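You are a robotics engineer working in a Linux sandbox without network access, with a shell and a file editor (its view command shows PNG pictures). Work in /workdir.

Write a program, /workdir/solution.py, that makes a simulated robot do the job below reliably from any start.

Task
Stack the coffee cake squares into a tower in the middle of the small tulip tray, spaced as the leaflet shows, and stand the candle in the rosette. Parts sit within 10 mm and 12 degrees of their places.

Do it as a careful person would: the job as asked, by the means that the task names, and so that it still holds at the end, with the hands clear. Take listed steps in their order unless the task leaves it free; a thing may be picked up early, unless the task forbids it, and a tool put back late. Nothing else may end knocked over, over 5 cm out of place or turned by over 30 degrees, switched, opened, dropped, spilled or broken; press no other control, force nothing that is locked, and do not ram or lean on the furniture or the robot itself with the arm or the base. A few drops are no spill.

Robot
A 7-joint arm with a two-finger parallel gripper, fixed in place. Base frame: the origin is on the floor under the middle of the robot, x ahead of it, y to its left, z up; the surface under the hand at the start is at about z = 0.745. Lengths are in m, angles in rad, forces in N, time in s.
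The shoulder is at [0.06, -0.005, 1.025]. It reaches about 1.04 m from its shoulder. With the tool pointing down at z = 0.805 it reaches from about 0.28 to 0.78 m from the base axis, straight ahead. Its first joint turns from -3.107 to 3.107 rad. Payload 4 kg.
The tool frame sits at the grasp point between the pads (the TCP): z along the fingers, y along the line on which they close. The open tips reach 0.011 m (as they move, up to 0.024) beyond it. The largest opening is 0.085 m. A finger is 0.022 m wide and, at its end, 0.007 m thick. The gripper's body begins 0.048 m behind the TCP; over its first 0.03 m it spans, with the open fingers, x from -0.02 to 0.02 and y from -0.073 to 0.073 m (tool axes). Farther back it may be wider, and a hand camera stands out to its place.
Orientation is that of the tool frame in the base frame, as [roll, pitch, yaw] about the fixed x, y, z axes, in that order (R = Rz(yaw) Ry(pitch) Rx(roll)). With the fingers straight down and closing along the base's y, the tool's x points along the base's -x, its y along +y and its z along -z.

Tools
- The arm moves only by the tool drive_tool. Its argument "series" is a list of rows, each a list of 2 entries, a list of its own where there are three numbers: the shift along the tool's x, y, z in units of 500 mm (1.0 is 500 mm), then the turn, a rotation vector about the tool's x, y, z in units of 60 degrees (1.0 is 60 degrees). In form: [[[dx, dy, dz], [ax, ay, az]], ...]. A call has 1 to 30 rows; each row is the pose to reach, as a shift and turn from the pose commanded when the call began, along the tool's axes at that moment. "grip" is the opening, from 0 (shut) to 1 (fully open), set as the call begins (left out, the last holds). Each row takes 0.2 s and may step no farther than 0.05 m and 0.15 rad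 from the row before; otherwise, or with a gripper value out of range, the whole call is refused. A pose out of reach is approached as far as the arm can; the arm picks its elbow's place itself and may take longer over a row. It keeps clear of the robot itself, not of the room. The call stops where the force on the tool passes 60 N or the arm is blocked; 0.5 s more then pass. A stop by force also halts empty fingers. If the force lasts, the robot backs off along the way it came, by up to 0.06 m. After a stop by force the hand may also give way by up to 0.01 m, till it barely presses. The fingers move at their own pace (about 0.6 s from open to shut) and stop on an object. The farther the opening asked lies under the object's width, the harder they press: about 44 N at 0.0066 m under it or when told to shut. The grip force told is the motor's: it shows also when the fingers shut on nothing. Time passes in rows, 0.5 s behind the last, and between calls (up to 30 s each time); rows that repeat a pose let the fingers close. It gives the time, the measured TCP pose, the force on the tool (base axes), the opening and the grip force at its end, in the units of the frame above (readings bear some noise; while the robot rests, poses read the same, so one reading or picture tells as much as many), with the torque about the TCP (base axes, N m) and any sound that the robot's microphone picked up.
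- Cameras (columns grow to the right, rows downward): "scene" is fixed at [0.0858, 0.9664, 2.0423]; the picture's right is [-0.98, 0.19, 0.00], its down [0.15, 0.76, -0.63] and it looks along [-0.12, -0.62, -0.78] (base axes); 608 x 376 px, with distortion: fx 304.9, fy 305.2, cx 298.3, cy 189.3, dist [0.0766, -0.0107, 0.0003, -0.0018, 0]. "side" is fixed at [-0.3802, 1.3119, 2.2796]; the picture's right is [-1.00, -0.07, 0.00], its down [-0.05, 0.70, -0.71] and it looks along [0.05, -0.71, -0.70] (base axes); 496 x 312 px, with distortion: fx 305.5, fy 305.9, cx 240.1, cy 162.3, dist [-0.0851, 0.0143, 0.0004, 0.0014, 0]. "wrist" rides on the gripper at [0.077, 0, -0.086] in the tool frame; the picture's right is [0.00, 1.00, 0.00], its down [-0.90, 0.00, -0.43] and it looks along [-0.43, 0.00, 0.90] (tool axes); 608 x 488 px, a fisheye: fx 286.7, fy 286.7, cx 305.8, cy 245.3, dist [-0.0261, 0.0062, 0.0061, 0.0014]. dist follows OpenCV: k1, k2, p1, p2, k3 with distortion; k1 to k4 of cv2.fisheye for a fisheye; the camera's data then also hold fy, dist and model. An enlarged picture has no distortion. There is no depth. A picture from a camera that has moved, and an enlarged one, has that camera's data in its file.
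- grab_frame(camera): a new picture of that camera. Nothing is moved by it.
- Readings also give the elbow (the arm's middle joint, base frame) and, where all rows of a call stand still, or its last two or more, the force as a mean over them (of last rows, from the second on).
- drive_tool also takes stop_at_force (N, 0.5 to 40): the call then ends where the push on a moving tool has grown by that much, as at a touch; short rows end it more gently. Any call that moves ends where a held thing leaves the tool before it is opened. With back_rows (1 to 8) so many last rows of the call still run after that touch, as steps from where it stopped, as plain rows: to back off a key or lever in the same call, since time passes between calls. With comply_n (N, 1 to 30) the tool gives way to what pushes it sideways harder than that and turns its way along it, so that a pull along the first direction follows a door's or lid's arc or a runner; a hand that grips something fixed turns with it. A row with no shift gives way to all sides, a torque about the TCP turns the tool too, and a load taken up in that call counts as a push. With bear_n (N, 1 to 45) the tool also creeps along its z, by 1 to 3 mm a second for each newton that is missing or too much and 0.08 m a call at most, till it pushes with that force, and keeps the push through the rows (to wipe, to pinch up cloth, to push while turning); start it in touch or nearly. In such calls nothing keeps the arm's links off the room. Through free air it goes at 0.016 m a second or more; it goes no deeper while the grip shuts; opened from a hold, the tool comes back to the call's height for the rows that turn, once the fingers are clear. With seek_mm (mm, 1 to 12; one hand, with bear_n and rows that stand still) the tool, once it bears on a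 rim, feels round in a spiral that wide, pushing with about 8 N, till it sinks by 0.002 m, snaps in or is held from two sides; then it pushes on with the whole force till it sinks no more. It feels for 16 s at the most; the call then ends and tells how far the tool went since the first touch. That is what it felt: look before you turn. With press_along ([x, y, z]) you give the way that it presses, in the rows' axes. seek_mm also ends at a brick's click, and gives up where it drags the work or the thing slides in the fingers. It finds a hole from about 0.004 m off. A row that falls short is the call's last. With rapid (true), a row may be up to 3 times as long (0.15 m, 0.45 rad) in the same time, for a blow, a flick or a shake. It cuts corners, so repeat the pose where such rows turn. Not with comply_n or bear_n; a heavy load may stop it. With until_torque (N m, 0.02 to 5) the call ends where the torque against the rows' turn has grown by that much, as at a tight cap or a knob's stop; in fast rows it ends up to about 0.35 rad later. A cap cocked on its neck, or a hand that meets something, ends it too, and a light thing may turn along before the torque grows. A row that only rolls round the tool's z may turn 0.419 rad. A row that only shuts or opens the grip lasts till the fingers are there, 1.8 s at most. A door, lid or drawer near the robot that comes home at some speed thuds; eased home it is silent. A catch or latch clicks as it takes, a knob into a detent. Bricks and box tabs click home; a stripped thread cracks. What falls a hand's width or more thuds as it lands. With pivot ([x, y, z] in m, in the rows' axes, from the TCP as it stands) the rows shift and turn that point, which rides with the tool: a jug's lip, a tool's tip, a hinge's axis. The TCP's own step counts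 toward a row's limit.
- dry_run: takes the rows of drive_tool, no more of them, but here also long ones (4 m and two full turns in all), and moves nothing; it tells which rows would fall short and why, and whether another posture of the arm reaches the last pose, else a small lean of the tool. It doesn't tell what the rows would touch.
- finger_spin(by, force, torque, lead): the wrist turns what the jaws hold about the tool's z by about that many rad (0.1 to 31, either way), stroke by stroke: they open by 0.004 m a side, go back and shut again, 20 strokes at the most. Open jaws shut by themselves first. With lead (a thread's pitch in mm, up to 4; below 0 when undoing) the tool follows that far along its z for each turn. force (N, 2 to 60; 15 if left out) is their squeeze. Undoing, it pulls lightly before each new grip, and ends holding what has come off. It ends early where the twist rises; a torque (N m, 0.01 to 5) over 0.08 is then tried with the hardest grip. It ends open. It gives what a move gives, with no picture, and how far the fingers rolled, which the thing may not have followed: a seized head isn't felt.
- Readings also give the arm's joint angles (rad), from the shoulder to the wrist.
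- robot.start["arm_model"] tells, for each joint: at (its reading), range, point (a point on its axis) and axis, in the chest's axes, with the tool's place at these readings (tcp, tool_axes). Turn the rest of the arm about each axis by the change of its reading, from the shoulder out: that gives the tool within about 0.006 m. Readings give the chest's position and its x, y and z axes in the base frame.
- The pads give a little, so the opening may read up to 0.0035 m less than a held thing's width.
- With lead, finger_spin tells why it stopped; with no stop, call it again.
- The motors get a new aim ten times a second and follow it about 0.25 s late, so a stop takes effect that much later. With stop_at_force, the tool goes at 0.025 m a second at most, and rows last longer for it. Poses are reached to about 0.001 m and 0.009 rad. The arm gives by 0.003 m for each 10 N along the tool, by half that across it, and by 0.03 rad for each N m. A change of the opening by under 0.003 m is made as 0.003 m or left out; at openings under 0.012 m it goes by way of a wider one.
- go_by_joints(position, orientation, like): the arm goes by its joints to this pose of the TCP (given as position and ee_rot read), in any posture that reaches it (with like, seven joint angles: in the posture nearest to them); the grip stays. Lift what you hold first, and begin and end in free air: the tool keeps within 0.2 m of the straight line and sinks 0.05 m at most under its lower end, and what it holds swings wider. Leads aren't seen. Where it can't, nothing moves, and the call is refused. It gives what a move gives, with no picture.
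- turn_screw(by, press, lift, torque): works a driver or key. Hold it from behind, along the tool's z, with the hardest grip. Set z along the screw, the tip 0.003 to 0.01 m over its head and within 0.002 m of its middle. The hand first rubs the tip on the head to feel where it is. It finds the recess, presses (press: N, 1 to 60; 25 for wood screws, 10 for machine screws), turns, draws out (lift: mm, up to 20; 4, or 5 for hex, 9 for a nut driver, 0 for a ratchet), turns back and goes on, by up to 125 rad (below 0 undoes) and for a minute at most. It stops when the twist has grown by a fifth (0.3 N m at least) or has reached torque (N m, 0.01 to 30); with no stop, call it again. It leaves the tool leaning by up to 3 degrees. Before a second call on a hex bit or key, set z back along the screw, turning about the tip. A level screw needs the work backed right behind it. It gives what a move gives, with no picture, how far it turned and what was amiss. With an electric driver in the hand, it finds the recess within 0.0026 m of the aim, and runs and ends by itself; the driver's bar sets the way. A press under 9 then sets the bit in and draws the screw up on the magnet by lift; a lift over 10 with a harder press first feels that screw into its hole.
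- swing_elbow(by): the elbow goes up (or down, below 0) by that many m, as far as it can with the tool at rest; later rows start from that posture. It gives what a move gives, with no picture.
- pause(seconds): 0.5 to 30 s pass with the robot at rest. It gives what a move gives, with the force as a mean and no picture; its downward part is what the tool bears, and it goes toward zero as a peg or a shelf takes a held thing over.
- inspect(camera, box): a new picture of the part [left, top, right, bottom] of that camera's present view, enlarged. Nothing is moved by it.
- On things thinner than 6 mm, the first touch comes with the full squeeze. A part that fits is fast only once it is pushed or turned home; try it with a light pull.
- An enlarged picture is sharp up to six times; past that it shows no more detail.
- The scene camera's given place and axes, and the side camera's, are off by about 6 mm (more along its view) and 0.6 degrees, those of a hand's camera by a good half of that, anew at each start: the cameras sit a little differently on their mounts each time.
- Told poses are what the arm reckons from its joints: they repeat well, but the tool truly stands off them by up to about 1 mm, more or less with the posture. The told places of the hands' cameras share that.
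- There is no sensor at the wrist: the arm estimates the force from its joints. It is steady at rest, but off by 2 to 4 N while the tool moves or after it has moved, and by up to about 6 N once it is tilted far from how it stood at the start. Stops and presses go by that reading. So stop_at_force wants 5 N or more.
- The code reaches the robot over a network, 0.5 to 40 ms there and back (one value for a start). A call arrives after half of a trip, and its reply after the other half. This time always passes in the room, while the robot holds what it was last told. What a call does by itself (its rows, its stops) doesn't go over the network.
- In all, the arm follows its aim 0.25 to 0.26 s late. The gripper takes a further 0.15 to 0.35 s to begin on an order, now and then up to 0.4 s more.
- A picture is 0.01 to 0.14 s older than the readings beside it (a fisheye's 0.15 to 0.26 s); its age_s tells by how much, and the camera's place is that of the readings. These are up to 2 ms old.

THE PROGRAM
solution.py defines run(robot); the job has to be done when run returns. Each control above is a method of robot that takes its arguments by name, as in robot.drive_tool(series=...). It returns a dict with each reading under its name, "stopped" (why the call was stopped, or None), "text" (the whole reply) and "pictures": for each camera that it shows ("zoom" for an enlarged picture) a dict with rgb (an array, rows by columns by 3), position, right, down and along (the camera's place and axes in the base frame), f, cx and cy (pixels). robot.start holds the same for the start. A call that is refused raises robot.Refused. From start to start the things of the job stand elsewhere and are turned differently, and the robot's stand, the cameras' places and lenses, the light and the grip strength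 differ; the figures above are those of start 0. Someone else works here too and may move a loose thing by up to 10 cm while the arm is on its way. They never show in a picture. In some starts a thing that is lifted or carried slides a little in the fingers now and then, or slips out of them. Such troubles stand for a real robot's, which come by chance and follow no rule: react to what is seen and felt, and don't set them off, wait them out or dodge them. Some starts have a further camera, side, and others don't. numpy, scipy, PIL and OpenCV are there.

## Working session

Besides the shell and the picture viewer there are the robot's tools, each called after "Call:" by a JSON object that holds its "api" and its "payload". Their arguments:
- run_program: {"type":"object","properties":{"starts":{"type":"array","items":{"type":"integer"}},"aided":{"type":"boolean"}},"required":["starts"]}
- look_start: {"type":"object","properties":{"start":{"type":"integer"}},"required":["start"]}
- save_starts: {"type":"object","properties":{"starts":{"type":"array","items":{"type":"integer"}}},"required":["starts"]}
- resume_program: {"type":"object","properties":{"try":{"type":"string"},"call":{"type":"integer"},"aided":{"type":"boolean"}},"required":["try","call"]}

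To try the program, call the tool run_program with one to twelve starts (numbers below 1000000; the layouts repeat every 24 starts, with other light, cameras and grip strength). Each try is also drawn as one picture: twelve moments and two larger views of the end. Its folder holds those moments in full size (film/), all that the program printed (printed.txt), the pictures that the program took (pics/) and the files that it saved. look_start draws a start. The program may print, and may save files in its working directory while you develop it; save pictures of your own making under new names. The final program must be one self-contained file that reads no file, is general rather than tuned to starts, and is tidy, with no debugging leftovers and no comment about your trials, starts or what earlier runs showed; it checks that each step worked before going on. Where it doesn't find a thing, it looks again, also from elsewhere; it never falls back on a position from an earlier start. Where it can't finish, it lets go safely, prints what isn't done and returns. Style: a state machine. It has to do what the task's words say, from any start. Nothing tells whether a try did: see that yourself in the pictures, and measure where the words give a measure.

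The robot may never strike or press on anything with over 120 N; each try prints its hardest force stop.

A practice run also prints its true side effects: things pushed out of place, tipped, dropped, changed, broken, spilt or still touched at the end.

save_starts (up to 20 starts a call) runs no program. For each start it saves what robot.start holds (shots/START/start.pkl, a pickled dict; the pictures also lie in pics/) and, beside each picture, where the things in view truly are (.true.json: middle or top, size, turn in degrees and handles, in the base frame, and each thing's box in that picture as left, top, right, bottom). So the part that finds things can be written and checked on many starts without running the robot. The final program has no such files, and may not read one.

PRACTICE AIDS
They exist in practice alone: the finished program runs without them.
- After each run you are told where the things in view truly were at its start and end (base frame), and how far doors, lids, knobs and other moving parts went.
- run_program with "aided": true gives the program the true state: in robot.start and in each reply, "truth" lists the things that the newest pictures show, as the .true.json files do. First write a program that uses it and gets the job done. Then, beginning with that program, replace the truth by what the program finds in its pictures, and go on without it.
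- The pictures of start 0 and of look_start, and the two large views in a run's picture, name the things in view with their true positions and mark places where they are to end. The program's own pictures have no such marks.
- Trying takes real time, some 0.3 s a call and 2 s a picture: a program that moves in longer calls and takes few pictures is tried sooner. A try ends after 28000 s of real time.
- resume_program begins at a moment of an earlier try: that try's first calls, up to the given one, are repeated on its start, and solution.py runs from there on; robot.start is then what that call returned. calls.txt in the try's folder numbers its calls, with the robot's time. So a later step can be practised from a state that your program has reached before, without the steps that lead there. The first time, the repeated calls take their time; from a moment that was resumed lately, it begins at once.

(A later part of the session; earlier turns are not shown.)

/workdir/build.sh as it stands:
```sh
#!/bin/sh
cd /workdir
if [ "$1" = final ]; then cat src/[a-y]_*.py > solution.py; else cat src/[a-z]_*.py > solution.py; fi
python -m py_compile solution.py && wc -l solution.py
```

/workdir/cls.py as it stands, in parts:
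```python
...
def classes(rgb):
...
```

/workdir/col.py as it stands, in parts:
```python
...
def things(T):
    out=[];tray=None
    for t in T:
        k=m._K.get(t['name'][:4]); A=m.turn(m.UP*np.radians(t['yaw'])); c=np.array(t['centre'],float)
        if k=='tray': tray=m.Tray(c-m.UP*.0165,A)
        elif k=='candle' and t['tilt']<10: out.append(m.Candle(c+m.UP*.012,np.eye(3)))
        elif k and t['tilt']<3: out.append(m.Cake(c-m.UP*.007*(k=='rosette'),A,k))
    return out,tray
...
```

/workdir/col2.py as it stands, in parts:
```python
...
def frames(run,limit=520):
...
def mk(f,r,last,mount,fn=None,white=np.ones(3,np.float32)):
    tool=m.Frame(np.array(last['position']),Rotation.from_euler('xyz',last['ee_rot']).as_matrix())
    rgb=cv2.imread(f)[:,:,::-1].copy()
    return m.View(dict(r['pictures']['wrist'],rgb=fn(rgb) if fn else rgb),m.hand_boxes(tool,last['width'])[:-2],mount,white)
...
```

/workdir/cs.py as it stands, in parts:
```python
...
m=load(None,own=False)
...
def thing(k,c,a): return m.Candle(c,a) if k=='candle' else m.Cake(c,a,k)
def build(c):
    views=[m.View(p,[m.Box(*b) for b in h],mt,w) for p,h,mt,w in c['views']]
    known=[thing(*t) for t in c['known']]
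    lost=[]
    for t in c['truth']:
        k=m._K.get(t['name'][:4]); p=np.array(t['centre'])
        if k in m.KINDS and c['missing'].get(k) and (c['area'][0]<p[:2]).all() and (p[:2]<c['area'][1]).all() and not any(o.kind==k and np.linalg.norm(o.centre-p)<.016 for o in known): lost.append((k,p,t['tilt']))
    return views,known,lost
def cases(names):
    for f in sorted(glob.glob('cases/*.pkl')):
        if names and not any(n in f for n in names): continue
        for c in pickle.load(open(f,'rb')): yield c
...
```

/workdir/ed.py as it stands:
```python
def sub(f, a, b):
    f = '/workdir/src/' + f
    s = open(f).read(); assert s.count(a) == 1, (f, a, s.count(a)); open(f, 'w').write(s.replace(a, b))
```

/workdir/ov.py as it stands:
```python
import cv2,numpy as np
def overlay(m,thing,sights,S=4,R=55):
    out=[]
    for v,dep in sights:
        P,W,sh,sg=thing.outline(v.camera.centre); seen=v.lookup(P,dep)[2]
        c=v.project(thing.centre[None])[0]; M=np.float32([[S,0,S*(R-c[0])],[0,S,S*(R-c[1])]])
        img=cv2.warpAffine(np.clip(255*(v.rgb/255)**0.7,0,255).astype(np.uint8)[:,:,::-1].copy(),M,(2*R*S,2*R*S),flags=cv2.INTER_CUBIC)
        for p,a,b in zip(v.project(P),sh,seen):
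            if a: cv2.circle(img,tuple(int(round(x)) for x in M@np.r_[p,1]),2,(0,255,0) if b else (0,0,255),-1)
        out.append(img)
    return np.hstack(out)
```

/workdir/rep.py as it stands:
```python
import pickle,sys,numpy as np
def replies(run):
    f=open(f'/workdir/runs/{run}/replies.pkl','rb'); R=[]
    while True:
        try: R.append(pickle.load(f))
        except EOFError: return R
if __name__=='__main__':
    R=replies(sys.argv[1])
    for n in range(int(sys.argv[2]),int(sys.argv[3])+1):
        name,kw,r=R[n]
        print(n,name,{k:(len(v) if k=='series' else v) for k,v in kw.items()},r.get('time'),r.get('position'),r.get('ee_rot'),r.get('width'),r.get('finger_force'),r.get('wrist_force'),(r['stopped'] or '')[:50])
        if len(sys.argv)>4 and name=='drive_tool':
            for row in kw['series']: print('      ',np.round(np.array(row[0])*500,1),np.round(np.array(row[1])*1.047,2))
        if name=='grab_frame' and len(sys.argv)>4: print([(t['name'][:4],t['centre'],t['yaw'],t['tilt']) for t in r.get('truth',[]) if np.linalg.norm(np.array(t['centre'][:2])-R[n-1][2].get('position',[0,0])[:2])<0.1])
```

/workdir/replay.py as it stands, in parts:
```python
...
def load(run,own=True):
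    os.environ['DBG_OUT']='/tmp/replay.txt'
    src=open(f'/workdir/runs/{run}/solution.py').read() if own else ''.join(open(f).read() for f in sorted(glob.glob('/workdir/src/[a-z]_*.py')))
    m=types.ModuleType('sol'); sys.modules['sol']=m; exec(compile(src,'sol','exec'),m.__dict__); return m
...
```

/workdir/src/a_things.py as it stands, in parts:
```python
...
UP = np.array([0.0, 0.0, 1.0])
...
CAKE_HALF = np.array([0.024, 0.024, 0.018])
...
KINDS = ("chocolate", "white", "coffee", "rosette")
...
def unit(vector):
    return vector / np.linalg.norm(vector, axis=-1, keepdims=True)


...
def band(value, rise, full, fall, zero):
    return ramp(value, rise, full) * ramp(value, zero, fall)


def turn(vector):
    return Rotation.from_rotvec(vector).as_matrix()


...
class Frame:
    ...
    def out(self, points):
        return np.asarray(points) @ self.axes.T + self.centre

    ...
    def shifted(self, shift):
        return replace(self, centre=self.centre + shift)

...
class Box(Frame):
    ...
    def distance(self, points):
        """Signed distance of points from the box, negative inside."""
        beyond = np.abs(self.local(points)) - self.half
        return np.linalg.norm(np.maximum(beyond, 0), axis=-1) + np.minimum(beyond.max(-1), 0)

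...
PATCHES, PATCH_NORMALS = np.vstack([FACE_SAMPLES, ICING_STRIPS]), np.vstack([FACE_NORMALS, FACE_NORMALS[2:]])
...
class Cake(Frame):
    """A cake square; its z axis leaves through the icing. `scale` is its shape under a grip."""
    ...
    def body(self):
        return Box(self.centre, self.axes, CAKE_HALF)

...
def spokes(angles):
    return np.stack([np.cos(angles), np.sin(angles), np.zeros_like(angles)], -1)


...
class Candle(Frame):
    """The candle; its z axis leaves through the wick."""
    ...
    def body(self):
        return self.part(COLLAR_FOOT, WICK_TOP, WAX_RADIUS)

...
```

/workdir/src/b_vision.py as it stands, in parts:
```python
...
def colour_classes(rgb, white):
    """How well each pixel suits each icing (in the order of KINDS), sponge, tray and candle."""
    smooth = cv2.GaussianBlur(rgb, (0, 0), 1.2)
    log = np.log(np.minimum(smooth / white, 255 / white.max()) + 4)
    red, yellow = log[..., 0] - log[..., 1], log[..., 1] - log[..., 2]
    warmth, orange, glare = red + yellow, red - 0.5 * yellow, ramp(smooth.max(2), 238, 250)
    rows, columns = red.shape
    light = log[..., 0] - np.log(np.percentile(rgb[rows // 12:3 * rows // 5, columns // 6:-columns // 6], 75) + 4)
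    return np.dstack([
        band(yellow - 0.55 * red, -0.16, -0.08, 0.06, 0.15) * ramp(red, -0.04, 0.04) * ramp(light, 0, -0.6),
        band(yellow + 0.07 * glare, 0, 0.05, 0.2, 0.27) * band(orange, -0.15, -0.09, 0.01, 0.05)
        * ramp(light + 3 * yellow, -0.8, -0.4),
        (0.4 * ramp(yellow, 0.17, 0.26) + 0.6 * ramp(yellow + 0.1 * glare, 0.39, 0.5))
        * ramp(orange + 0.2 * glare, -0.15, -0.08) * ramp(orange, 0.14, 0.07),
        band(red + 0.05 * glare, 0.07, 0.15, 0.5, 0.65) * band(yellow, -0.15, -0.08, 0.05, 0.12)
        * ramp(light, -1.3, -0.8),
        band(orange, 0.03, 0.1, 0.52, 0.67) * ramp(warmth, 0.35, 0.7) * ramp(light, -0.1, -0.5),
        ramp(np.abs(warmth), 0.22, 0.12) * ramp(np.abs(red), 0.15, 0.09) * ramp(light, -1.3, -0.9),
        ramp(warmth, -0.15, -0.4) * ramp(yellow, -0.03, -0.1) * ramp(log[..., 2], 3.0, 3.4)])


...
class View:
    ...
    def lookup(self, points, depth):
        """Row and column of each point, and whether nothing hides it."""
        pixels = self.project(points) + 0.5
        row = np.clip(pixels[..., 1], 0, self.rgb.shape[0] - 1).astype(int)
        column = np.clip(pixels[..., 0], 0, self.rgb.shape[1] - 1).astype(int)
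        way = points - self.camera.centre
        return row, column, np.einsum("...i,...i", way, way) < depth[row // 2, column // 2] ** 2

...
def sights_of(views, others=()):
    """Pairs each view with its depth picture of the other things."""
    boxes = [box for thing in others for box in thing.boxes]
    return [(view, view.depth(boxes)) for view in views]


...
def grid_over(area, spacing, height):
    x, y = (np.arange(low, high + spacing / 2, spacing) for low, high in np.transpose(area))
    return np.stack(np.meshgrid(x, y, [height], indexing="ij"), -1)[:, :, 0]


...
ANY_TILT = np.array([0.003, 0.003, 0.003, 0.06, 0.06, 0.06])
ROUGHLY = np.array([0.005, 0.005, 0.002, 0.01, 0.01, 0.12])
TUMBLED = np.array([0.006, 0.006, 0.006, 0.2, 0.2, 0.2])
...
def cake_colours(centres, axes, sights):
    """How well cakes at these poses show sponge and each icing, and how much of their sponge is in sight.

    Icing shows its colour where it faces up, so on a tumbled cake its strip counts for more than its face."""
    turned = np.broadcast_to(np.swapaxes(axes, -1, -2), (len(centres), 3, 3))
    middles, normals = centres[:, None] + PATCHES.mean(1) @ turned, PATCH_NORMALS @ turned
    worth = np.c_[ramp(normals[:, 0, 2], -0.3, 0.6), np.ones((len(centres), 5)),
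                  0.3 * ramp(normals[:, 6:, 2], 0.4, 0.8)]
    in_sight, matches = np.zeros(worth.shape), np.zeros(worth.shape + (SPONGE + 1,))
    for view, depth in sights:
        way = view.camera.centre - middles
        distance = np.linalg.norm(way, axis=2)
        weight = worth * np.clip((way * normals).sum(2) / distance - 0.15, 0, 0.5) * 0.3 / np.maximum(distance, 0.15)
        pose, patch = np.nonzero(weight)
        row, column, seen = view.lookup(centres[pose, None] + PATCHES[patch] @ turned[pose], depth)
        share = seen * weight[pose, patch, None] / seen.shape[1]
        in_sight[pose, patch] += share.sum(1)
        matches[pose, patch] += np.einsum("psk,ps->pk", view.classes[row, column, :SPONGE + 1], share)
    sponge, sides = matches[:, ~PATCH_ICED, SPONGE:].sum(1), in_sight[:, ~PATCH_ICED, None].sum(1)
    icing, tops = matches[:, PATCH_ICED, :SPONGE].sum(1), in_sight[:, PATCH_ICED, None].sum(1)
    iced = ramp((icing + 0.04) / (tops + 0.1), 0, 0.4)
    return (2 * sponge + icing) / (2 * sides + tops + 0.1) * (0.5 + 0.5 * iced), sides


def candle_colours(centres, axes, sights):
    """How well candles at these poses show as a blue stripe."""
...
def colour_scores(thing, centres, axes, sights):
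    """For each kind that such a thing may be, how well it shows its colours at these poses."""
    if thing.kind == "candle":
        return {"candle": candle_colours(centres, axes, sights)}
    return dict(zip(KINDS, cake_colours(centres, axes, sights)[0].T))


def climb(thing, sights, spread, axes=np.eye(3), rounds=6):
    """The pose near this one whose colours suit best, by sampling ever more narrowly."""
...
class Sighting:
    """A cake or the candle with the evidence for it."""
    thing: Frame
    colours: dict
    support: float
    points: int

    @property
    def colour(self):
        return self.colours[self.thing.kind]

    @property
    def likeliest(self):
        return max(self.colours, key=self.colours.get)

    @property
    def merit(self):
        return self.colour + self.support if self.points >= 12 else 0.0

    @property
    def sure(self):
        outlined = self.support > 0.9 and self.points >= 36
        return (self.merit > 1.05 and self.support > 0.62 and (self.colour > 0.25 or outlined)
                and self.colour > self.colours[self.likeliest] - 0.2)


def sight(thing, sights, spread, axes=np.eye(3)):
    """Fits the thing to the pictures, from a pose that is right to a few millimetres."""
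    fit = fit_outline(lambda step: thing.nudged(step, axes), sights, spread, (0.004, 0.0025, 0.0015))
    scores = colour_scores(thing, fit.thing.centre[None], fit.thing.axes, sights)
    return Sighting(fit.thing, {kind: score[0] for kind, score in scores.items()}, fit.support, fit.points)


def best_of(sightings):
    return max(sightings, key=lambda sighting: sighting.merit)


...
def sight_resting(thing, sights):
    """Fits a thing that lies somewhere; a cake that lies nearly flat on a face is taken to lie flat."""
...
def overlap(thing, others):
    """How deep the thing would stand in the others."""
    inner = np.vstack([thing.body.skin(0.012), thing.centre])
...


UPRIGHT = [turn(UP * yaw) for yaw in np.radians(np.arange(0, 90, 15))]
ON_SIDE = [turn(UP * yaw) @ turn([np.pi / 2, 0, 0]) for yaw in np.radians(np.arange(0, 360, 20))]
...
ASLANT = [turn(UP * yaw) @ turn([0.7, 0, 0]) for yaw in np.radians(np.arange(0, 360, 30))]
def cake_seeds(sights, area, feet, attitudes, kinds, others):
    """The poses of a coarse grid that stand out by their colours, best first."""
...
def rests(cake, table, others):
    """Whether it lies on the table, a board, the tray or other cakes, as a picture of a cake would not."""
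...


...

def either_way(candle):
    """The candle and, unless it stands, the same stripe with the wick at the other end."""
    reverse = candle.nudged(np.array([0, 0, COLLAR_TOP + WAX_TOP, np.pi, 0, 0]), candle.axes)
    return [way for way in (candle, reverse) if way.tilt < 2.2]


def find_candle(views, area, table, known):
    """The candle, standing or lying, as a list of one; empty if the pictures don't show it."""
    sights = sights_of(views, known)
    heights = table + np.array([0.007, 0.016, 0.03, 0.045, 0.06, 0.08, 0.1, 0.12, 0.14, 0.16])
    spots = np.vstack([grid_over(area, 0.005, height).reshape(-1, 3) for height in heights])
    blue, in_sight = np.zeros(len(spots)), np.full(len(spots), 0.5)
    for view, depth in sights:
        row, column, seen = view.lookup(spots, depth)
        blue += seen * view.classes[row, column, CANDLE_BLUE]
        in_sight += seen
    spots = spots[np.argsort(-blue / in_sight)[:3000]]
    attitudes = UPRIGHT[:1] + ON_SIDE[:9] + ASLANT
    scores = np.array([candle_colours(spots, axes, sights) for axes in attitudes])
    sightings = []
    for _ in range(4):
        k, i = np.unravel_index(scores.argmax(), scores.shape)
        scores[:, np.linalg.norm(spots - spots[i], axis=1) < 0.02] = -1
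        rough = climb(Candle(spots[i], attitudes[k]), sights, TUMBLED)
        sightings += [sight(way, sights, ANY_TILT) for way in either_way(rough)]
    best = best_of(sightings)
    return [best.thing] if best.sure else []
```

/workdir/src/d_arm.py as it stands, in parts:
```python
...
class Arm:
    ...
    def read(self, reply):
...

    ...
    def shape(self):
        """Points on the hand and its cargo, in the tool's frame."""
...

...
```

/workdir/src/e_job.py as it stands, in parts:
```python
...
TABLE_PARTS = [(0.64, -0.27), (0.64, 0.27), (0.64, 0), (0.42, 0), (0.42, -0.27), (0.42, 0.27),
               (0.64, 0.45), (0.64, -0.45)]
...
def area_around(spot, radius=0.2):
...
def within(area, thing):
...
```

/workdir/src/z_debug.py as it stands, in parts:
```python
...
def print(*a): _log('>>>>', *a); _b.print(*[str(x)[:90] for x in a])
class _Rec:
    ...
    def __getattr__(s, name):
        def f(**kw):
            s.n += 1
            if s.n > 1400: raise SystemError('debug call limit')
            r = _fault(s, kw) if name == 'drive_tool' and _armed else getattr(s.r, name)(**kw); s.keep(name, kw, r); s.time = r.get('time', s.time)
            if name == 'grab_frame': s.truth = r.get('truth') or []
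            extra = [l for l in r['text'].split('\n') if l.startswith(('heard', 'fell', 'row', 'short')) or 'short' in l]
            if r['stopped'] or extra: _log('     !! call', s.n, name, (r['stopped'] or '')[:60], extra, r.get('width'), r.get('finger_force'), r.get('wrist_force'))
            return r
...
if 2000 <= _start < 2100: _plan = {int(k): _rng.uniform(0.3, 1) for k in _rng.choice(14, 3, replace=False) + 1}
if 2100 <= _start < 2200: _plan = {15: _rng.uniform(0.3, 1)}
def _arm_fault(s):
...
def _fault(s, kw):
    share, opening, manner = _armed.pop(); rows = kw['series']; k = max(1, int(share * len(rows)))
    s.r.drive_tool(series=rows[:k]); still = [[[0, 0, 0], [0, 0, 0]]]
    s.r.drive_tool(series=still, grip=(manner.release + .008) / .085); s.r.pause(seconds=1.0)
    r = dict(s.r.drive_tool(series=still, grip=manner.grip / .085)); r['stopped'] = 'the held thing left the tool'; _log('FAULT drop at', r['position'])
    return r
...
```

```bash
cd /workdir; cat > cd.py <<'E'
"""cd.py NAME N: details of one case."""
from cs import *
from ov import overlay
np.set_printoptions(precision=2,suppress=True,linewidth=200)
def d(t): return '%s z%s'%(np.round(t.centre*1e3).astype(int),t.axes[:,2])
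def e(s): return '%s %s s%.2f n%d'%(d(s.thing),np.array(list(s.colours.values())),s.support,s.points)
for c in cases([sys.argv[1]]):
    if str(c['n']) not in sys.argv[2:]: continue
    views,known,lost=build(c); print('--',c['n'],lost)
    sights=m.sights_of(views,known); levels=c['table']+np.array([0.007,0.042,0.076])
    seeds=m.cake_seeds(sights,c['area'],levels,m.UPRIGHT+m.ON_SIDE+m.UPSIDE_DOWN+m.ASLANT,[k for k in m.KINDS if c['missing'].get(k)],known)
    print(len(seeds),'seeds')
    for i,sd in enumerate(seeds):
        near=lost and np.linalg.norm(sd.centre-lost[0][1])<.03
        if i<3 or near:
            s=m.sight(m.climb(sd,sights,m.TUMBLED),sights,m.ANY_TILT); print(i,'*' if near else ' ',d(sd),'%.2f'%m.colour_scores(sd,sd.centre[None],sd.axes,sights)[sd.kind][0],'->',e(s))
    if lost:
        k,p,tilt=lost[0]
        S=[m.sight(m.Cake(p,m.turn(m.UP*np.radians(y))@m.turn([np.radians(tilt),0,0])@m.turn(m.UP*r),k),sights,m.TUMBLED) for y in range(0,360,10) for r in ((0,) if tilt%90==0 else (0,.3,.6,.9,1.2))]
        b=m.best_of(S); print('best',e(b),'rests',m.rests(b.thing,c['table'],known),'ov',m.overlap(b.thing,known))
        cv2.imwrite('v/a.png',overlay(m,b.thing,sights,3))
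        for v,dep in sights:
            for j in range(10):
                n=b.thing.axes@m.PATCH_NORMALS[j]; P=b.thing.out(m.PATCHES[j])
                r,cc,seen=v.lookup(P,dep)
                if m.unit(v.camera.centre-P.mean(0))@n>.25 and seen.sum()>2 and '-p' in sys.argv and (j<6 or n[2]>.4): print('   patch',j,'nz%.1f'%n[2],v.rgb[r,cc][seen].mean(0).round(),v.classes[r,cc][seen].mean(0)[:5])
E
python cd.py 034_start21 292 311 -p
```

```text
-- 292 [('white', array([ 0.51, -0.03,  0.77]), 90)]
34 seeds
0   [ 628 -188  816] z[0.   0.64 0.76] 0.57 -> [ 627 -183  816] z[-0.4   0.54  0.74] [0.   0.72 0.01 0.  ] s0.20 n151
1   [ 520 -215  770] z[0. 0. 1.] 0.56 -> [ 515 -223  775] z[0.02 0.38 0.93] [0.   0.88 0.   0.  ] s0.33 n120
2   [556 172 850] z[ 0.   -0.64  0.76] 0.55 -> [542 170 856] z[-0.24 -0.52  0.82] [0.01 0.61 0.07 0.01] s0.43 n112
17 * [502 -44 770] z[ 0. -0. -1.] 0.47 -> [509 -46 768] z[-0.11 -0.21 -0.97] [0.47 0.47 0.47 0.47] s0.39 n122
best [505 -30 772] z[0.01 1.   0.03] [0.44 0.69 0.32 0.32] s0.96 n224 rests True ov -0.008534171377893009
   patch 3 nz1.0 [107.  68.  39.] [0.   0.   0.   0.   0.95]
   patch 7 nz1.0 [171. 163. 144.] [0.36 1.   0.   0.   0.  ]
   patch 3 nz1.0 [102.  66.  38.] [0.   0.   0.   0.   0.95]
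   patch 7 nz1.0 [204. 198. 182.] [0.2  0.97 0.   0.   0.  ]
   patch 3 nz1.0 [152. 100.  62.] [0.   0.   0.   0.   0.43]
   patch 7 nz1.0 [245. 238. 228.] [0.   0.54 0.   0.   0.  ]
   patch 0 nz0.0 [127. 123. 109.] [0.41 0.86 0.   0.   0.  ]
   patch 3 nz1.0 [160. 104.  63.] [0.   0.   0.   0.   0.36]
   patch 7 nz1.0 [254. 253. 240.] [0.   0.95 0.   0.   0.  ]
-- 311 [('white', array([ 0.51, -0.03,  0.77]), 90)]
58 seeds
0   [ 818 -100  816] z[-0.64  0.    0.76] 0.68 -> [ 824 -103  803] z[-0.54  0.27  0.79] [0.32 0.74 0.   0.  ] s0.31 n167
1   [800 -64 850] z[-0.64  0.    0.76] 0.67 -> [801 -56 856] z[-0.6   0.05  0.8 ] [0.07 0.59 0.03 0.  ] s0.25 n136
2   [ 683 -217  816] z[-0.32  0.56  0.76] 0.65 -> [ 685 -216  804] z[-0.14  0.64  0.76] [0.   0.91 0.   0.  ] s0.07 n151
best [504 -30 771] z[0.02 1.   0.03] [0.18 0.34 0.16 0.16] s0.93 n127 rests True ov -0.008009555626941063
   patch 3 nz1.0 [167. 110.  68.] [0.   0.   0.   0.   0.44]
   patch 7 nz1.0 [254. 248. 239.] [0.   0.57 0.   0.   0.  ]
   patch 4 nz0.0 [43. 28. 15.] [0.   0.   0.13 0.   0.67]
   patch 0 nz0.0 [130. 125. 112.] [0.37 0.98 0.   0.   0.  ]
   patch 3 nz1.0 [152. 100.  60.] [0.   0.   0.   0.   0.11]
   patch 7 nz1.0 [234. 230. 224.] [0.   0.33 0.   0.   0.  ]
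```

```bash
cd /workdir; python - <<'E'
import numpy as np
S=np.load('samples.npy'); print(S.shape)
np.set_printoptions(precision=2,suppress=True,linewidth=200)
cls=S[:,2]; ref=S[:,3]; l=np.log(S[:,4:7]+4); red=l[:,0]-l[:,1]; yel=l[:,1]-l[:,2]; warm=red+yel; org=red-.5*yel; light=l[:,0]-np.log(ref+4)
ramp=lambda v,a,b: np.clip((v-a)/(b-a),0,1); band=lambda v,a,b,c,d: ramp(v,a,b)*ramp(v,d,c)
old=band(org,.03,.1,.52,.67)*ramp(warm,.35,.7)*ramp(light,-.1,-.5)
lit=band(org,.07,.12,.26,.34)*band(warm,.6,.75,1.15,1.35)*ramp(light,.15,-.05)
new=np.maximum(old,lit)
new2=band(org,.03,.1,.52,.67)*ramp(warm,.35,.7)*ramp(light-.45*band(org,.07,.13,.26,.34),-.1,-.5)
for c,n in enumerate('choc white coffee rosette sponge tray candle table'.split()):
    k=cls==c; print(n,k.sum(),'%.3f %.3f %.3f'%(old[k].mean(),new[k].mean(),new2[k].mean()),'orange',np.percentile(org[k],[1,5,50,95,99]))
k=(cls==4)&(light>-.8); print(k.sum(),np.percentile(org[k],[5,25,50,75,95]),np.percentile(warm[k],[5,25,50,75,95]))
for r in np.unique(S[:,0]):
    k=(S[:,0]==r)&(cls==7)
    if k.sum()>50 and new2[k].mean()>.08: print(int(r),'%.2f %.2f'%(old[k].mean(),new2[k].mean()),end='; ')
E
```

```text
(142186, 8)
choc 9602 0.149 0.149 0.149 orange [-0.01  0.01  0.15  0.27  0.33]
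white 6793 0.002 0.002 0.002 orange [-0.07 -0.05 -0.01  0.02  0.03]
coffee 6140 0.070 0.076 0.087 orange [-0.15 -0.06  0.02  0.09  0.12]
rosette 2857 0.031 0.031 0.032 orange [-0.04  0.11  0.32  0.4   0.42]
sponge 19707 0.939 0.940 0.940 orange [0.03 0.09 0.18 0.37 0.5 ]
tray 79746 0.007 0.008 0.010 orange [-0.59 -0.12  0.    1.67  2.48]
candle 2573 0.000 0.000 0.000 orange [-0.51 -0.47 -0.35 -0.19 -0.12]
table 14768 0.007 0.007 0.008 orange [-0.12 -0.03  0.02  0.06  0.07]
3305 [0.03 0.14 0.18 0.24 0.41] [0.3  0.85 0.98 1.11 1.29]
```

```bash
cd /workdir; python - <<'E'
from ed import sub
sub('b_vision.py','''        band(orange, 0.03, 0.1, 0.52, 0.67) * ramp(warmth, 0.35, 0.7) * ramp(light, -0.1, -0.5),
''','''        band(orange, 0.03, 0.1, 0.52, 0.67) * ramp(warmth, 0.35, 0.7)
        * ramp(light - 0.45 * band(orange, 0.07, 0.13, 0.26, 0.34), -0.1, -0.5),
''')
sub('b_vision.py','''show sponge and each icing, and how much of their sponge is in sight.''','''show sponge and each icing, and how much sponge they show.''')
sub('b_vision.py','''(0.5 + 0.5 * iced), sides
''','''(0.5 + 0.5 * iced), sponge[:, 0]
''')
s=open('src/b_vision.py').read()
a=s.index('UPRIGHT = ['); b=s.index('def either_way')
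s=s[:a]+'''def tipped(tips, ways):
    """Upright, and tipped by each of the angles in so many ways."""
    level_axes = spokes(np.linspace(0, 2 * np.pi, ways, endpoint=False))
    return [np.eye(3)] + [turn(tip * axis) for tip in tips for axis in level_axes]


QUARTER_TURN = turn(np.outer(np.radians(np.arange(0, 90, 15)), UP))
CAKE_POSTURES = tipped((0.7, np.pi / 2, 2.4), 4) + [turn([np.pi, 0, 0])]
CANDLE_POSTURES = tipped((0.7, np.pi / 2), 16)


def cake_seeds(sights, area, feet, postures, kinds, others):
    """For each posture, the poses of a coarse grid that stand out by their colours, best first."""
    columns = [KINDS.index(kind) for kind in kinds]
    ground = np.array([grid_over(area, 0.009, foot) for foot in feet])
    middles = ground + UP * CAKE_HALF[2]
    vacant, borne = np.ones(ground.shape[:3], bool), ground[..., 2] == feet[0]
    for box in (box for thing in others for box in thing.boxes):
        vacant &= box.distance(middles) > 0.012
        borne |= box.distance(ground) < 0.025
    likely = vacant & borne
    likely[likely] = cake_colours(middles[likely], np.eye(3), sights)[1] > 0.05
    for posture in postures:
        attitudes, centres = QUARTER_TURN @ posture, ground + UP * Box(UP, posture, CAKE_HALF).height
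        scores = np.zeros(likely.shape + (len(attitudes), len(kinds)))
        for k, axes in enumerate(attitudes):
            colours, sponge = cake_colours(centres[likely], axes, sights)
            scores[likely, k] = colours[:, columns] * ramp(sponge, 0, 0.25)[:, None]
        best, seeds = scores.max((3, 4)), []
        peaks = zip(*np.nonzero((best == maximum_filter(best, (1, 5, 5))) & (best > 0.35)))
        for peak in sorted(peaks, key=lambda peak: -best[peak]):
            k, kind = np.unravel_index(scores[peak].argmax(), scores.shape[3:])
            seeds.append(Cake(centres[peak], attitudes[k], kinds[kind]))
        yield seeds


def rests(cake, table, others):
    """Whether it lies on the table, a board, the tray or other cakes, as a picture of a cake would not."""
    foot = cake.centre[2] - cake.body.height - table
    return foot > -0.007 and (foot < 0.015 or overlap(cake.shifted(-0.005 * UP), others) > 0)


def find_cakes(views, area, table, known, missing, thorough):
    """The missing cakes that lie in the area: upright ones and, if thorough, stacked and tumbled ones."""
    found, missing = [], +Counter({kind: missing[kind] for kind in KINDS})
    levels = table + np.array([0.007, 0.042, 0.076])
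    passes = [(levels[:1], CAKE_POSTURES[:1], ROUGHLY, 6), (levels, CAKE_POSTURES[:1], ROUGHLY, 6),
              (levels, CAKE_POSTURES, TUMBLED, 1)]
    for feet, postures, spread, extra in passes if thorough else passes[:1]:
        if not missing:
            break
        sights = sights_of(views, known + found)
        rough = [sight(climb(seed, sights, spread), sights, ANY_TILT)
                 for seeds in cake_seeds(sights, area, feet, postures, list(missing), known + found)
                 for seed in seeds[:2 * sum(missing.values()) + extra]]
        for guess in sorted(rough, key=lambda sighting: -sighting.merit):
            if missing and guess.merit > 0.75 and overlap(guess.thing, known + found) < 0.008:
                cake = replace(guess.thing, kind=max(missing, key=guess.colours.get))
                sighting = sight_resting(cake, sights_of(views, known + found))
                if sighting.sure and sighting.colour > 0.45 and rests(sighting.thing, table, known + found):
                    found.append(sighting.thing)
                    missing -= Counter([cake.kind])
    return found


'''+s[b:]
s=s.replace('''    attitudes = UPRIGHT[:1] + ON_SIDE[:9] + ASLANT
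    scores = np.array([candle_colours(spots, axes, sights) for axes in attitudes])''','''    scores = np.array([candle_colours(spots, axes, sights) for axes in CANDLE_POSTURES])''')
s=s.replace("Candle(spots[i], attitudes[k])","Candle(spots[i], CANDLE_POSTURES[k])")
s=s.replace('''    @property
    def likeliest(self):
        return max(self.colours, key=self.colours.get)

''','').replace("self.colour > self.colours[self.likeliest] - 0.2","self.colour > max(self.colours.values()) - 0.2")
open('src/b_vision.py','w').write(s)
s=open('cd.py').read()
s=s.replace("seeds=m.cake_seeds(sights,c['area'],levels,m.UPRIGHT+m.ON_SIDE+m.UPSIDE_DOWN+m.ASLANT,[k for k in m.KINDS if c['missing'].get(k)],known)","SS=list(m.cake_seeds(sights,c['area'],levels,m.CAKE_POSTURES,[k for k in m.KINDS if c['missing'].get(k)],known)); seeds=[(i,sd) for S in SS for i,sd in enumerate(S)]")
s=s.replace("for i,sd in enumerate(seeds):","for i,sd in seeds:").replace("if i<3 or near:","if near:")
open('cd.py','w').write(s)
E
grep -n "likeliest\|UPRIGHT\|ON_SIDE\|ASLANT" src/*.py; time python cs.py -v
```

```text
033_start2000 115 choco [ 553. -201.  767.] tilt 0 err [-0.7  0.3 -1.1] t0 c0.83/0.18 s0.98 n192 0.1s
033_start2000 274 white [ 577. -250.  782.] tilt 30 err [-0.4  0.5 -0.5] t29 c0.96/0.48 s0.93 n232 0.1s
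033_start2000 479 roset [631.   3. 773.] tilt 90 err [ 0.4 -2.3 -0.5] t90 c0.96/0.48 s0.91 n180 1.9s
033_start2003 141 choco [650.   9. 767.] tilt 0 err [ 0.   0.7 -1.3] t0 c0.73/0.16 s0.99 n192 1.6s
033_start2003 310 coffe [623. -88. 803.] tilt 0 err [-0.3  0.  -1. ] t0 c0.75/0.12 s0.95 n249 0.3s
033_start2003 430 roset [630. 177. 780.] tilt 0 err [-0.1 -0.2 -2.4] t0 c0.91/0.12 s0.94 n224 0.2s
034_start21 156 choco [ 678. -281.  773.] tilt 0 err [ 1.1 -0.9 -1.8] t0 c0.86/0.35 s1.00 n176 0.1s
034_start21 292 white [505. -28. 773.] tilt 90 err [ 0.3 -2.3 -0.7] t90 c0.96/0.63 s0.95 n224 3.0s
034_start21 301 white [505. -28. 773.] tilt 90 err [ 1.2 -2.5 -1.4] t90 c0.85/0.55 s0.95 n156 3.6s
034_start21 311 white [505. -28. 773.] tilt 90 err [-0.6 -2.3 -0.9] t90 c0.88/0.53 s0.92 n128 4.2s
034_start21 320 FALSE white [566.   50.5 815.2] 48.87140574847683
{'ok': 10, 'false': 1}
real	0m39.112s
user	0m39.055s
sys	0m0.190s
```

```bash
cd /workdir; cat > t13.py <<'E'
from cs import *
from ov import overlay
np.set_printoptions(precision=2,suppress=True,linewidth=200)
for c in cases(['034_start21']):
    if c['n']!=320: continue
    views,known,lost=build(c)
    f=m.find_cakes(views,c['area'],c['table'],known,collections.Counter(c['missing']),True)[0]
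    S=m.sights_of(views,known); s=m.sight(f,S,m.FLAT); print(s.colours,s.support,s.points,m.cake_colours(f.centre[None],f.axes,S)[1])
    cv2.imwrite('v/a.png',overlay(m,f,S,3))
for c in cases(['033_start2003']):
    if c['n']!=141: continue
    views,known,lost=build(c); S=m.sights_of(views,known)
    f=m.find_cakes(views,c['area'],c['table'],known,collections.Counter(c['missing']),True)[0]
    print(m.cake_colours(f.centre[None],f.axes,S))
    for seeds in m.cake_seeds(S,c['area'],[.752],m.CAKE_POSTURES[:1],['chocolate'],known): print([s.centre*1e3 for s in seeds])
    for dx in (-4,0,4):
      for dy in (-4,0,4): print(m.cake_colours(f.centre[None]+np.array([dx,dy,3])*1e-3,f.axes,S))
E
python t13.py
```

```text
{'chocolate': np.float64(0.25135212648464006), 'white': np.float64(0.49008647578953785), 'coffee': np.float64(0.08809256157257016), 'rosette': np.float64(0.11829087528358773)} 0.5930915028599559 79 [0.12]
(array([[0.73, 0.05, 0.03, 0.16]]), array([0.08]))
[]
(array([[0.56, 0.04, 0.02, 0.18]]), array([0.05]))
(array([[0.64, 0.04, 0.03, 0.17]]), array([0.07]))
(array([[0.54, 0.03, 0.02, 0.11]]), array([0.05]))
(array([[0.66, 0.05, 0.02, 0.21]]), array([0.05]))
(array([[0.74, 0.05, 0.03, 0.17]]), array([0.09]))
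(array([[0.62, 0.05, 0.02, 0.16]]), array([0.05]))
(array([[0.62, 0.02, 0.02, 0.16]]), array([0.05]))
(array([[0.74, 0.03, 0.03, 0.15]]), array([0.07]))
(array([[0.63, 0.02, 0.02, 0.13]]), array([0.06]))
```

View /workdir/v/a.png

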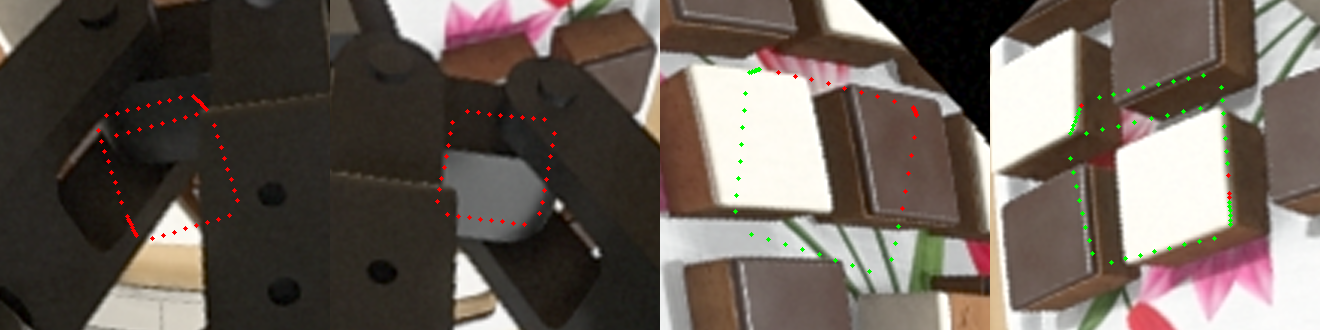

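```bash
cd /workdir; python - <<'E'
from ed import sub
sub('b_vision.py','''show sponge and each icing, and how much sponge they show.''','''show sponge together with each icing, and sponge alone.''')
sub('b_vision.py','''(0.5 + 0.5 * iced), sponge[:, 0]
''','''(0.5 + 0.5 * iced), sponge / (sides + 0.05)
''')
sub('b_vision.py','''np.eye(3), sights)[1] > 0.05''','''np.eye(3), sights)[1][:, 0] > 0.12''')
sub('b_vision.py','''ramp(sponge, 0, 0.25)[:, None]''','''ramp(sponge, 0, 0.4)''')
sub('b_vision.py','''                if sighting.sure and sighting.colour > 0.45 and rests(sighting.thing, table, known + found):
''','''                clear = sighting.colour > 0.45 and (sighting.support > 0.78 or sighting.thing.tilt < 0.2)
                if sighting.sure and clear and rests(sighting.thing, table, known + found):
''')
E
time python cs.py -v; grep -n "likeliest" *.py | head; time python aug.py none,bright,dark,cool 034_start21 032_start1011 032_start1026 032_start1041
```

```text
033_start2000 115 choco [ 553. -201.  767.] tilt 0 err [-0.7  0.3 -1.1] t0 c0.83/0.18 s0.98 n192 0.1s
033_start2000 274 white [ 577. -250.  782.] tilt 30 err [-0.4  0.5 -0.5] t29 c0.96/0.48 s0.93 n232 0.2s
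033_start2000 479 roset [631.   3. 773.] tilt 90 err [ 0.4 -2.3 -0.5] t90 c0.96/0.48 s0.91 n180 1.4s
033_start2003 141 choco [650.   9. 767.] tilt 0 err [ 0.   0.7 -1.4] t0 c0.73/0.16 s0.99 n192 0.1s
033_start2003 310 coffe [623. -88. 803.] tilt 0 err [-0.3  0.  -1. ] t0 c0.75/0.12 s0.95 n249 0.3s
033_start2003 430 roset [630. 177. 780.] tilt 0 err [-0.1 -0.2 -2.4] t0 c0.91/0.12 s0.94 n224 0.1s
034_start21 156 choco [ 678. -281.  773.] tilt 0 err [ 1.1 -0.9 -1.8] t0 c0.86/0.35 s1.00 n176 0.2s
034_start21 292 white [505. -28. 773.] tilt 90 err [ 0.3 -2.3 -0.7] t90 c0.96/0.63 s0.95 n224 1.9s
034_start21 301 white [505. -28. 773.] tilt 90 err [ 1.2 -2.5 -1.4] t90 c0.85/0.55 s0.95 n156 2.7s
034_start21 311 white [505. -28. 773.] tilt 90 err [-0.6 -2.3 -0.9] t90 c0.88/0.53 s0.92 n128 3.3s
{'ok': 10}
solution.py:602:    def likeliest(self):
solution.py:613:                and self.colour > self.colours[self.likeliest] - 0.2)
solution.py:701:            cake = replace(guess.thing, kind=guess.likeliest)
034_start21   none tray 1.00 1.00 0 [-0.    0.02] missing {} bad [] low c 0.69 coff s 0.93 rose
034_start21 bright tray 1.00 1.00 0 [-0.01  0.03] missing {} bad [] low c 0.73 coff s 0.93 whit
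034_start21   dark tray 1.00 1.00 0 [-0.    0.01] missing {'white': 1} bad [] low c 0.44 whit s 0.85 rose
034_start21   cool tray 1.00 1.00 0 [-0.09 -0.03] missing {} bad [] low c 0.66 coff s 0.94 rose
032_start1011   none tray 0.56 0.99 1 [-0.02  0.01] missing {'coffee': 1} bad [] low c 0.74 coff s 0.86 whit
032_start1011 bright tray 0.44 0.87 1 [-0.02  0.02] missing {} bad [] low c 0.68 coff s 0.72 whit
032_start1011   dark tray 0.51 0.99 1 [-0.01  0.  ] missing {'white': 4} bad [] low c 0.17 whit s 0.81 whit
032_start1011   cool tray 0.57 0.99 1 [-0.1  -0.04] missing {'coffee': 1} bad [] low c 0.64 coff s 0.87 rose
032_start1026   none tray 1.00 1.00 1 [-0.    0.11] missing {} bad [] low c 0.71 coff s 0.90 rose
032_start1026 bright tray 0.99 1.00 1 [-0.    0.12] missing {} bad [] low c 0.73 coff s 0.90 cand
032_start1026   dark tray 1.00 1.00 1 [-0.    0.07] missing {} bad [] low c 0.49 whit s 0.87 rose
032_start1026   cool tray 1.00 1.00 1 [-0.09  0.06] missing {} bad [] low c 0.69 coff s 0.90 rose
032_start1041   none tray 1.00 1.00 1 [-0.02 -0.  ] missing {} bad [] low c 0.74 coff s 0.89 cand
032_start1041 bright tray 1.00 1.00 1 [-0.02  0.01] missing {} bad [] low c 0.72 coff s 0.89 cand
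032_start1041   dark tray 1.00 1.00 1 [-0.02 -0.  ] missing {} bad [] low c 0.56 coff s 0.85 coff
032_start1041   cool tray 1.00 1.00 1 [-0.11 -0.06] missing {} bad [] low c 0.72 coff s 0.88 cand
real	0m26.472s
user	0m26.444s
sys	0m0.220s

real	1m6.633s
user	1m6.130s
sys	0m0.439s
```

```bash
cd /workdir; head -32 runs/032_start1011/out.txt | cut -c1-110; cat > t14.py <<'E'
from col2 import *
import collections
np.set_printoptions(precision=2,suppress=True,linewidth=200)
run='032_start1011'
F=list(frames(run,70)); T=[t for fr in F[:13] for t in fr[2]['truth'] if 'yaw' in t]
T=list({(t['name'],round(t['centre'][0],2),round(t['centre'][1],2)):t for t in T}.values()); th,tray=things(T)
w=np.array([.99,1.01,1.0],np.float32); found=[]
for k,part in ((5,m.TABLE_PARTS[0]),(9,m.TABLE_PARTS[1])):
    V=[mk(f,r,l,mt,None,w) for n,f,r,l,mt in F[k:k+4]]; area=m.area_around(np.array([part[0],tray.centre[1]+part[1],0]))
    miss=m.NEEDED-collections.Counter(t.kind for t in found); S=m.sights_of(V,found)
    seeds=next(m.cake_seeds(S,area,[.752],m.CAKE_POSTURES[:1],[q for q in m.KINDS if miss[q]],found))
    print(len(seeds),sum(miss.values()))
    new=m.find_cakes(V,area,.745,found,miss,False); found+=new
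    for t in th:
        if m.within(area,t) and t.kind=='coffee':
            print(t.centre,[i for i,s in enumerate(seeds) if np.linalg.norm(s.centre-t.centre)<.02],[s.kind for i,s in enumerate(seeds) if np.linalg.norm(s.centre-t.centre)<.02],m.cake_colours(t.centre[None],t.axes,S),any(np.linalg.norm(s.centre-t.centre)<.01 for s in new))
E
python t14.py
```

```text
[0 0s] start
[1 8s] find_tray
   tray tray [576  35 745] y3 t0 err [-0.5 -0.9  0.3] y0 (true tilt 0) mount [ 0.2 -0.6 -8.3 -5.6  1.6  0.8] w
[13 29s] search [ 640.  -234.9  745. ]
      choco [ 652 -191  770] y2 t0 err [-0.1  0.1 -2.7] y0 (true tilt 0)
      choco [ 732 -190  770] y5 t0 err [ 0.5  0.7 -2.8] y0 (true tilt 0)
      choco [ 572 -274  771] y6 t0 err [-0.1 -0.8 -2. ] y-0 (true tilt 0)
      choco [ 652 -273  771] y3 t0 err [ 0.3 -0.4 -2. ] y1 (true tilt 0)
      white [ 491 -192  772] y7 t0 err [-0.9 -0.8 -1.4] y-0 (true tilt 0)
      white [ 492 -274  773] y-3 t0 err [-0.1 -1.  -0.5] y1 (true tilt 0)
      coffe [ 571 -191  771] y5 t0 err [-0.7 -0.1 -1.9] y-0 (true tilt 0)
      candl [ 733 -273  810] y9 t1 err [ 1.  -0.  -0.1] y9 (true tilt 0)
   missing {'chocolate': 1, 'white': 2, 'coffee': 3, 'rosette': 1}
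[23 46s] search [640.  305.1 745. ]
      choco [571 348 771] y-2 t0 err [-0.5 -0.  -2. ] y-0 (true tilt 0)
      coffe [732 342 771] y-5 t0 err [ 0.4  0.8 -2.3] y1 (true tilt 0)
      white [488 268 772] y-4 t0 err [-0.8 -0.5 -1.1] y0 (true tilt 0)
      white [649 262 771] y-3 t0 err [-0.  -0.7 -2. ] y0 (true tilt 0)
      roset [652 345 770] y-8 t0 err [ 0.2 -0.2 -2.5] y-0 (true tilt 0)
      coffe [569 265 771] y-7 t0 err [-0.5 -0.5 -1.7] y2 (true tilt 0)
   missing {'coffee': 1}
[34 67s] search [640.   35.1 745. ]
   tray tray [575  35 745] y3 t0 err [-1.  -1.1  0.3] y0 (true tilt 0)
   missing {'coffee': 1}
[42 83s] search [420.   35.1 745. ]
   tray tray [576  36 745] y3 t0 err [ 0.1 -0.2  0.3] y0 (true tilt 0)
   missing {'coffee': 1}
[52 100s] search [ 420.  -234.9  745. ]
      white [ 493 -274  771] y-3 t0 err [ 0.6 -0.6 -2. ] y1 (true tilt 0)
      white [ 492 -191  771] y7 t0 err [ 0.   0.1 -1.8] y-0 (true tilt 0)
      coffe [ 573 -191  771] y6 t0 err [ 0.8  0.5 -1.8] y1 (true tilt 0)
      choco [ 573 -273  771] y6 t0 err [ 0.9 -0.1 -1.8] y-0 (true tilt 0)
8 15
[ 0.57 -0.19  0.77] [6] ['coffee'] (array([[0.16, 0.16, 0.77, 0.16]]), array([[0.83]])) True
9 8
[0.57 0.27 0.77] [6] ['coffee'] (array([[0.15, 0.2 , 0.76, 0.15]]), array([[0.82]])) True
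[0.49 0.35 0.77] [4] ['coffee'] (array([[0.22, 0.22, 0.83, 0.22]]), array([[0.85]])) False
[0.73 0.34 0.77] [3] ['coffee'] (array([[0.24, 0.24, 0.92, 0.24]]), array([[0.85]])) True
```

```bash
cd /workdir; python - <<'E'
from ed import sub
sub('z_debug.py','''if 2100 <= _start < 2200''','''if 3000 <= _start < 3100: _plan = {int(k): _rng.uniform(0.4, 1.2) for k in _rng.choice(14, 5, replace=False) + 1}
if 2100 <= _start < 2200''')
sub('z_debug.py','''    s.r.drive_tool(series=still, grip=(manner.release + .008) / .085); s.r.pause(seconds=1.0)
''','''    tip = _rng.uniform(0.7, 1.0) if 3000 <= _start < 3100 else 0
    if tip: s.r.drive_tool(series=[[[0, 0, -.02], [0, 0, 0]]]); s.r.drive_tool(series=[[[0, 0, 0], [0, -tip * j / 8 / 1.047, 0]] for j in range(1, 9)])
    s.r.drive_tool(series=still, grip=(manner.release + .008) / .085); s.r.pause(seconds=1.0)
    if tip: s.r.drive_tool(series=[[[0, 0, 0], [0, tip * j / 8 / 1.047, 0]] for j in range(1, 9)])
''')
E
sed -i 's/if s.n > 1400/if s.n > 1600/' src/z_debug.py; ./build.sh; python - <<'E'
import numpy as np
from scipy.spatial.transform import Rotation as R
# camera at tool +x: a turn of -0.9 about tool y moves it to
print(R.from_rotvec([0,-.9,0]).apply([.077,0,-.086]), R.from_rotvec([0,.9,0]).apply([.077,0,-.086]))
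E
```

```text
1642 solution.py
[0.11523008 0.         0.00685771] [-0.01950215  0.         -0.11377463]
```

```bash
cd /workdir; python - <<'E'
s=open('src/z_debug.py').read()
s=s.replace('[0, -tip * j / 8','[0, @ * j / 8').replace('[0, tip * j / 8','[0, -tip * j / 8').replace('[0, @ * j','[0, tip * j')
open('src/z_debug.py','w').write(s)
E
./build.sh; cat ev2.py
```

```text
1642 solution.py
import sys,re
for run in sys.argv[1:]:
    run=run.rstrip('/').split('/')[-1]
    L=open(f'runs/{run}/out.txt').read().split('\n'); print('==',run,L[-2])
    for i,l in enumerate(L):
        if l.startswith('>>>>') and 'Done' not in l or 'FAULT' in l or re.match(r'MOVE \d+ None',l) or (l.startswith('MOVE') and not re.search(r' t[012] ',l)): print(i,l[:190])
```

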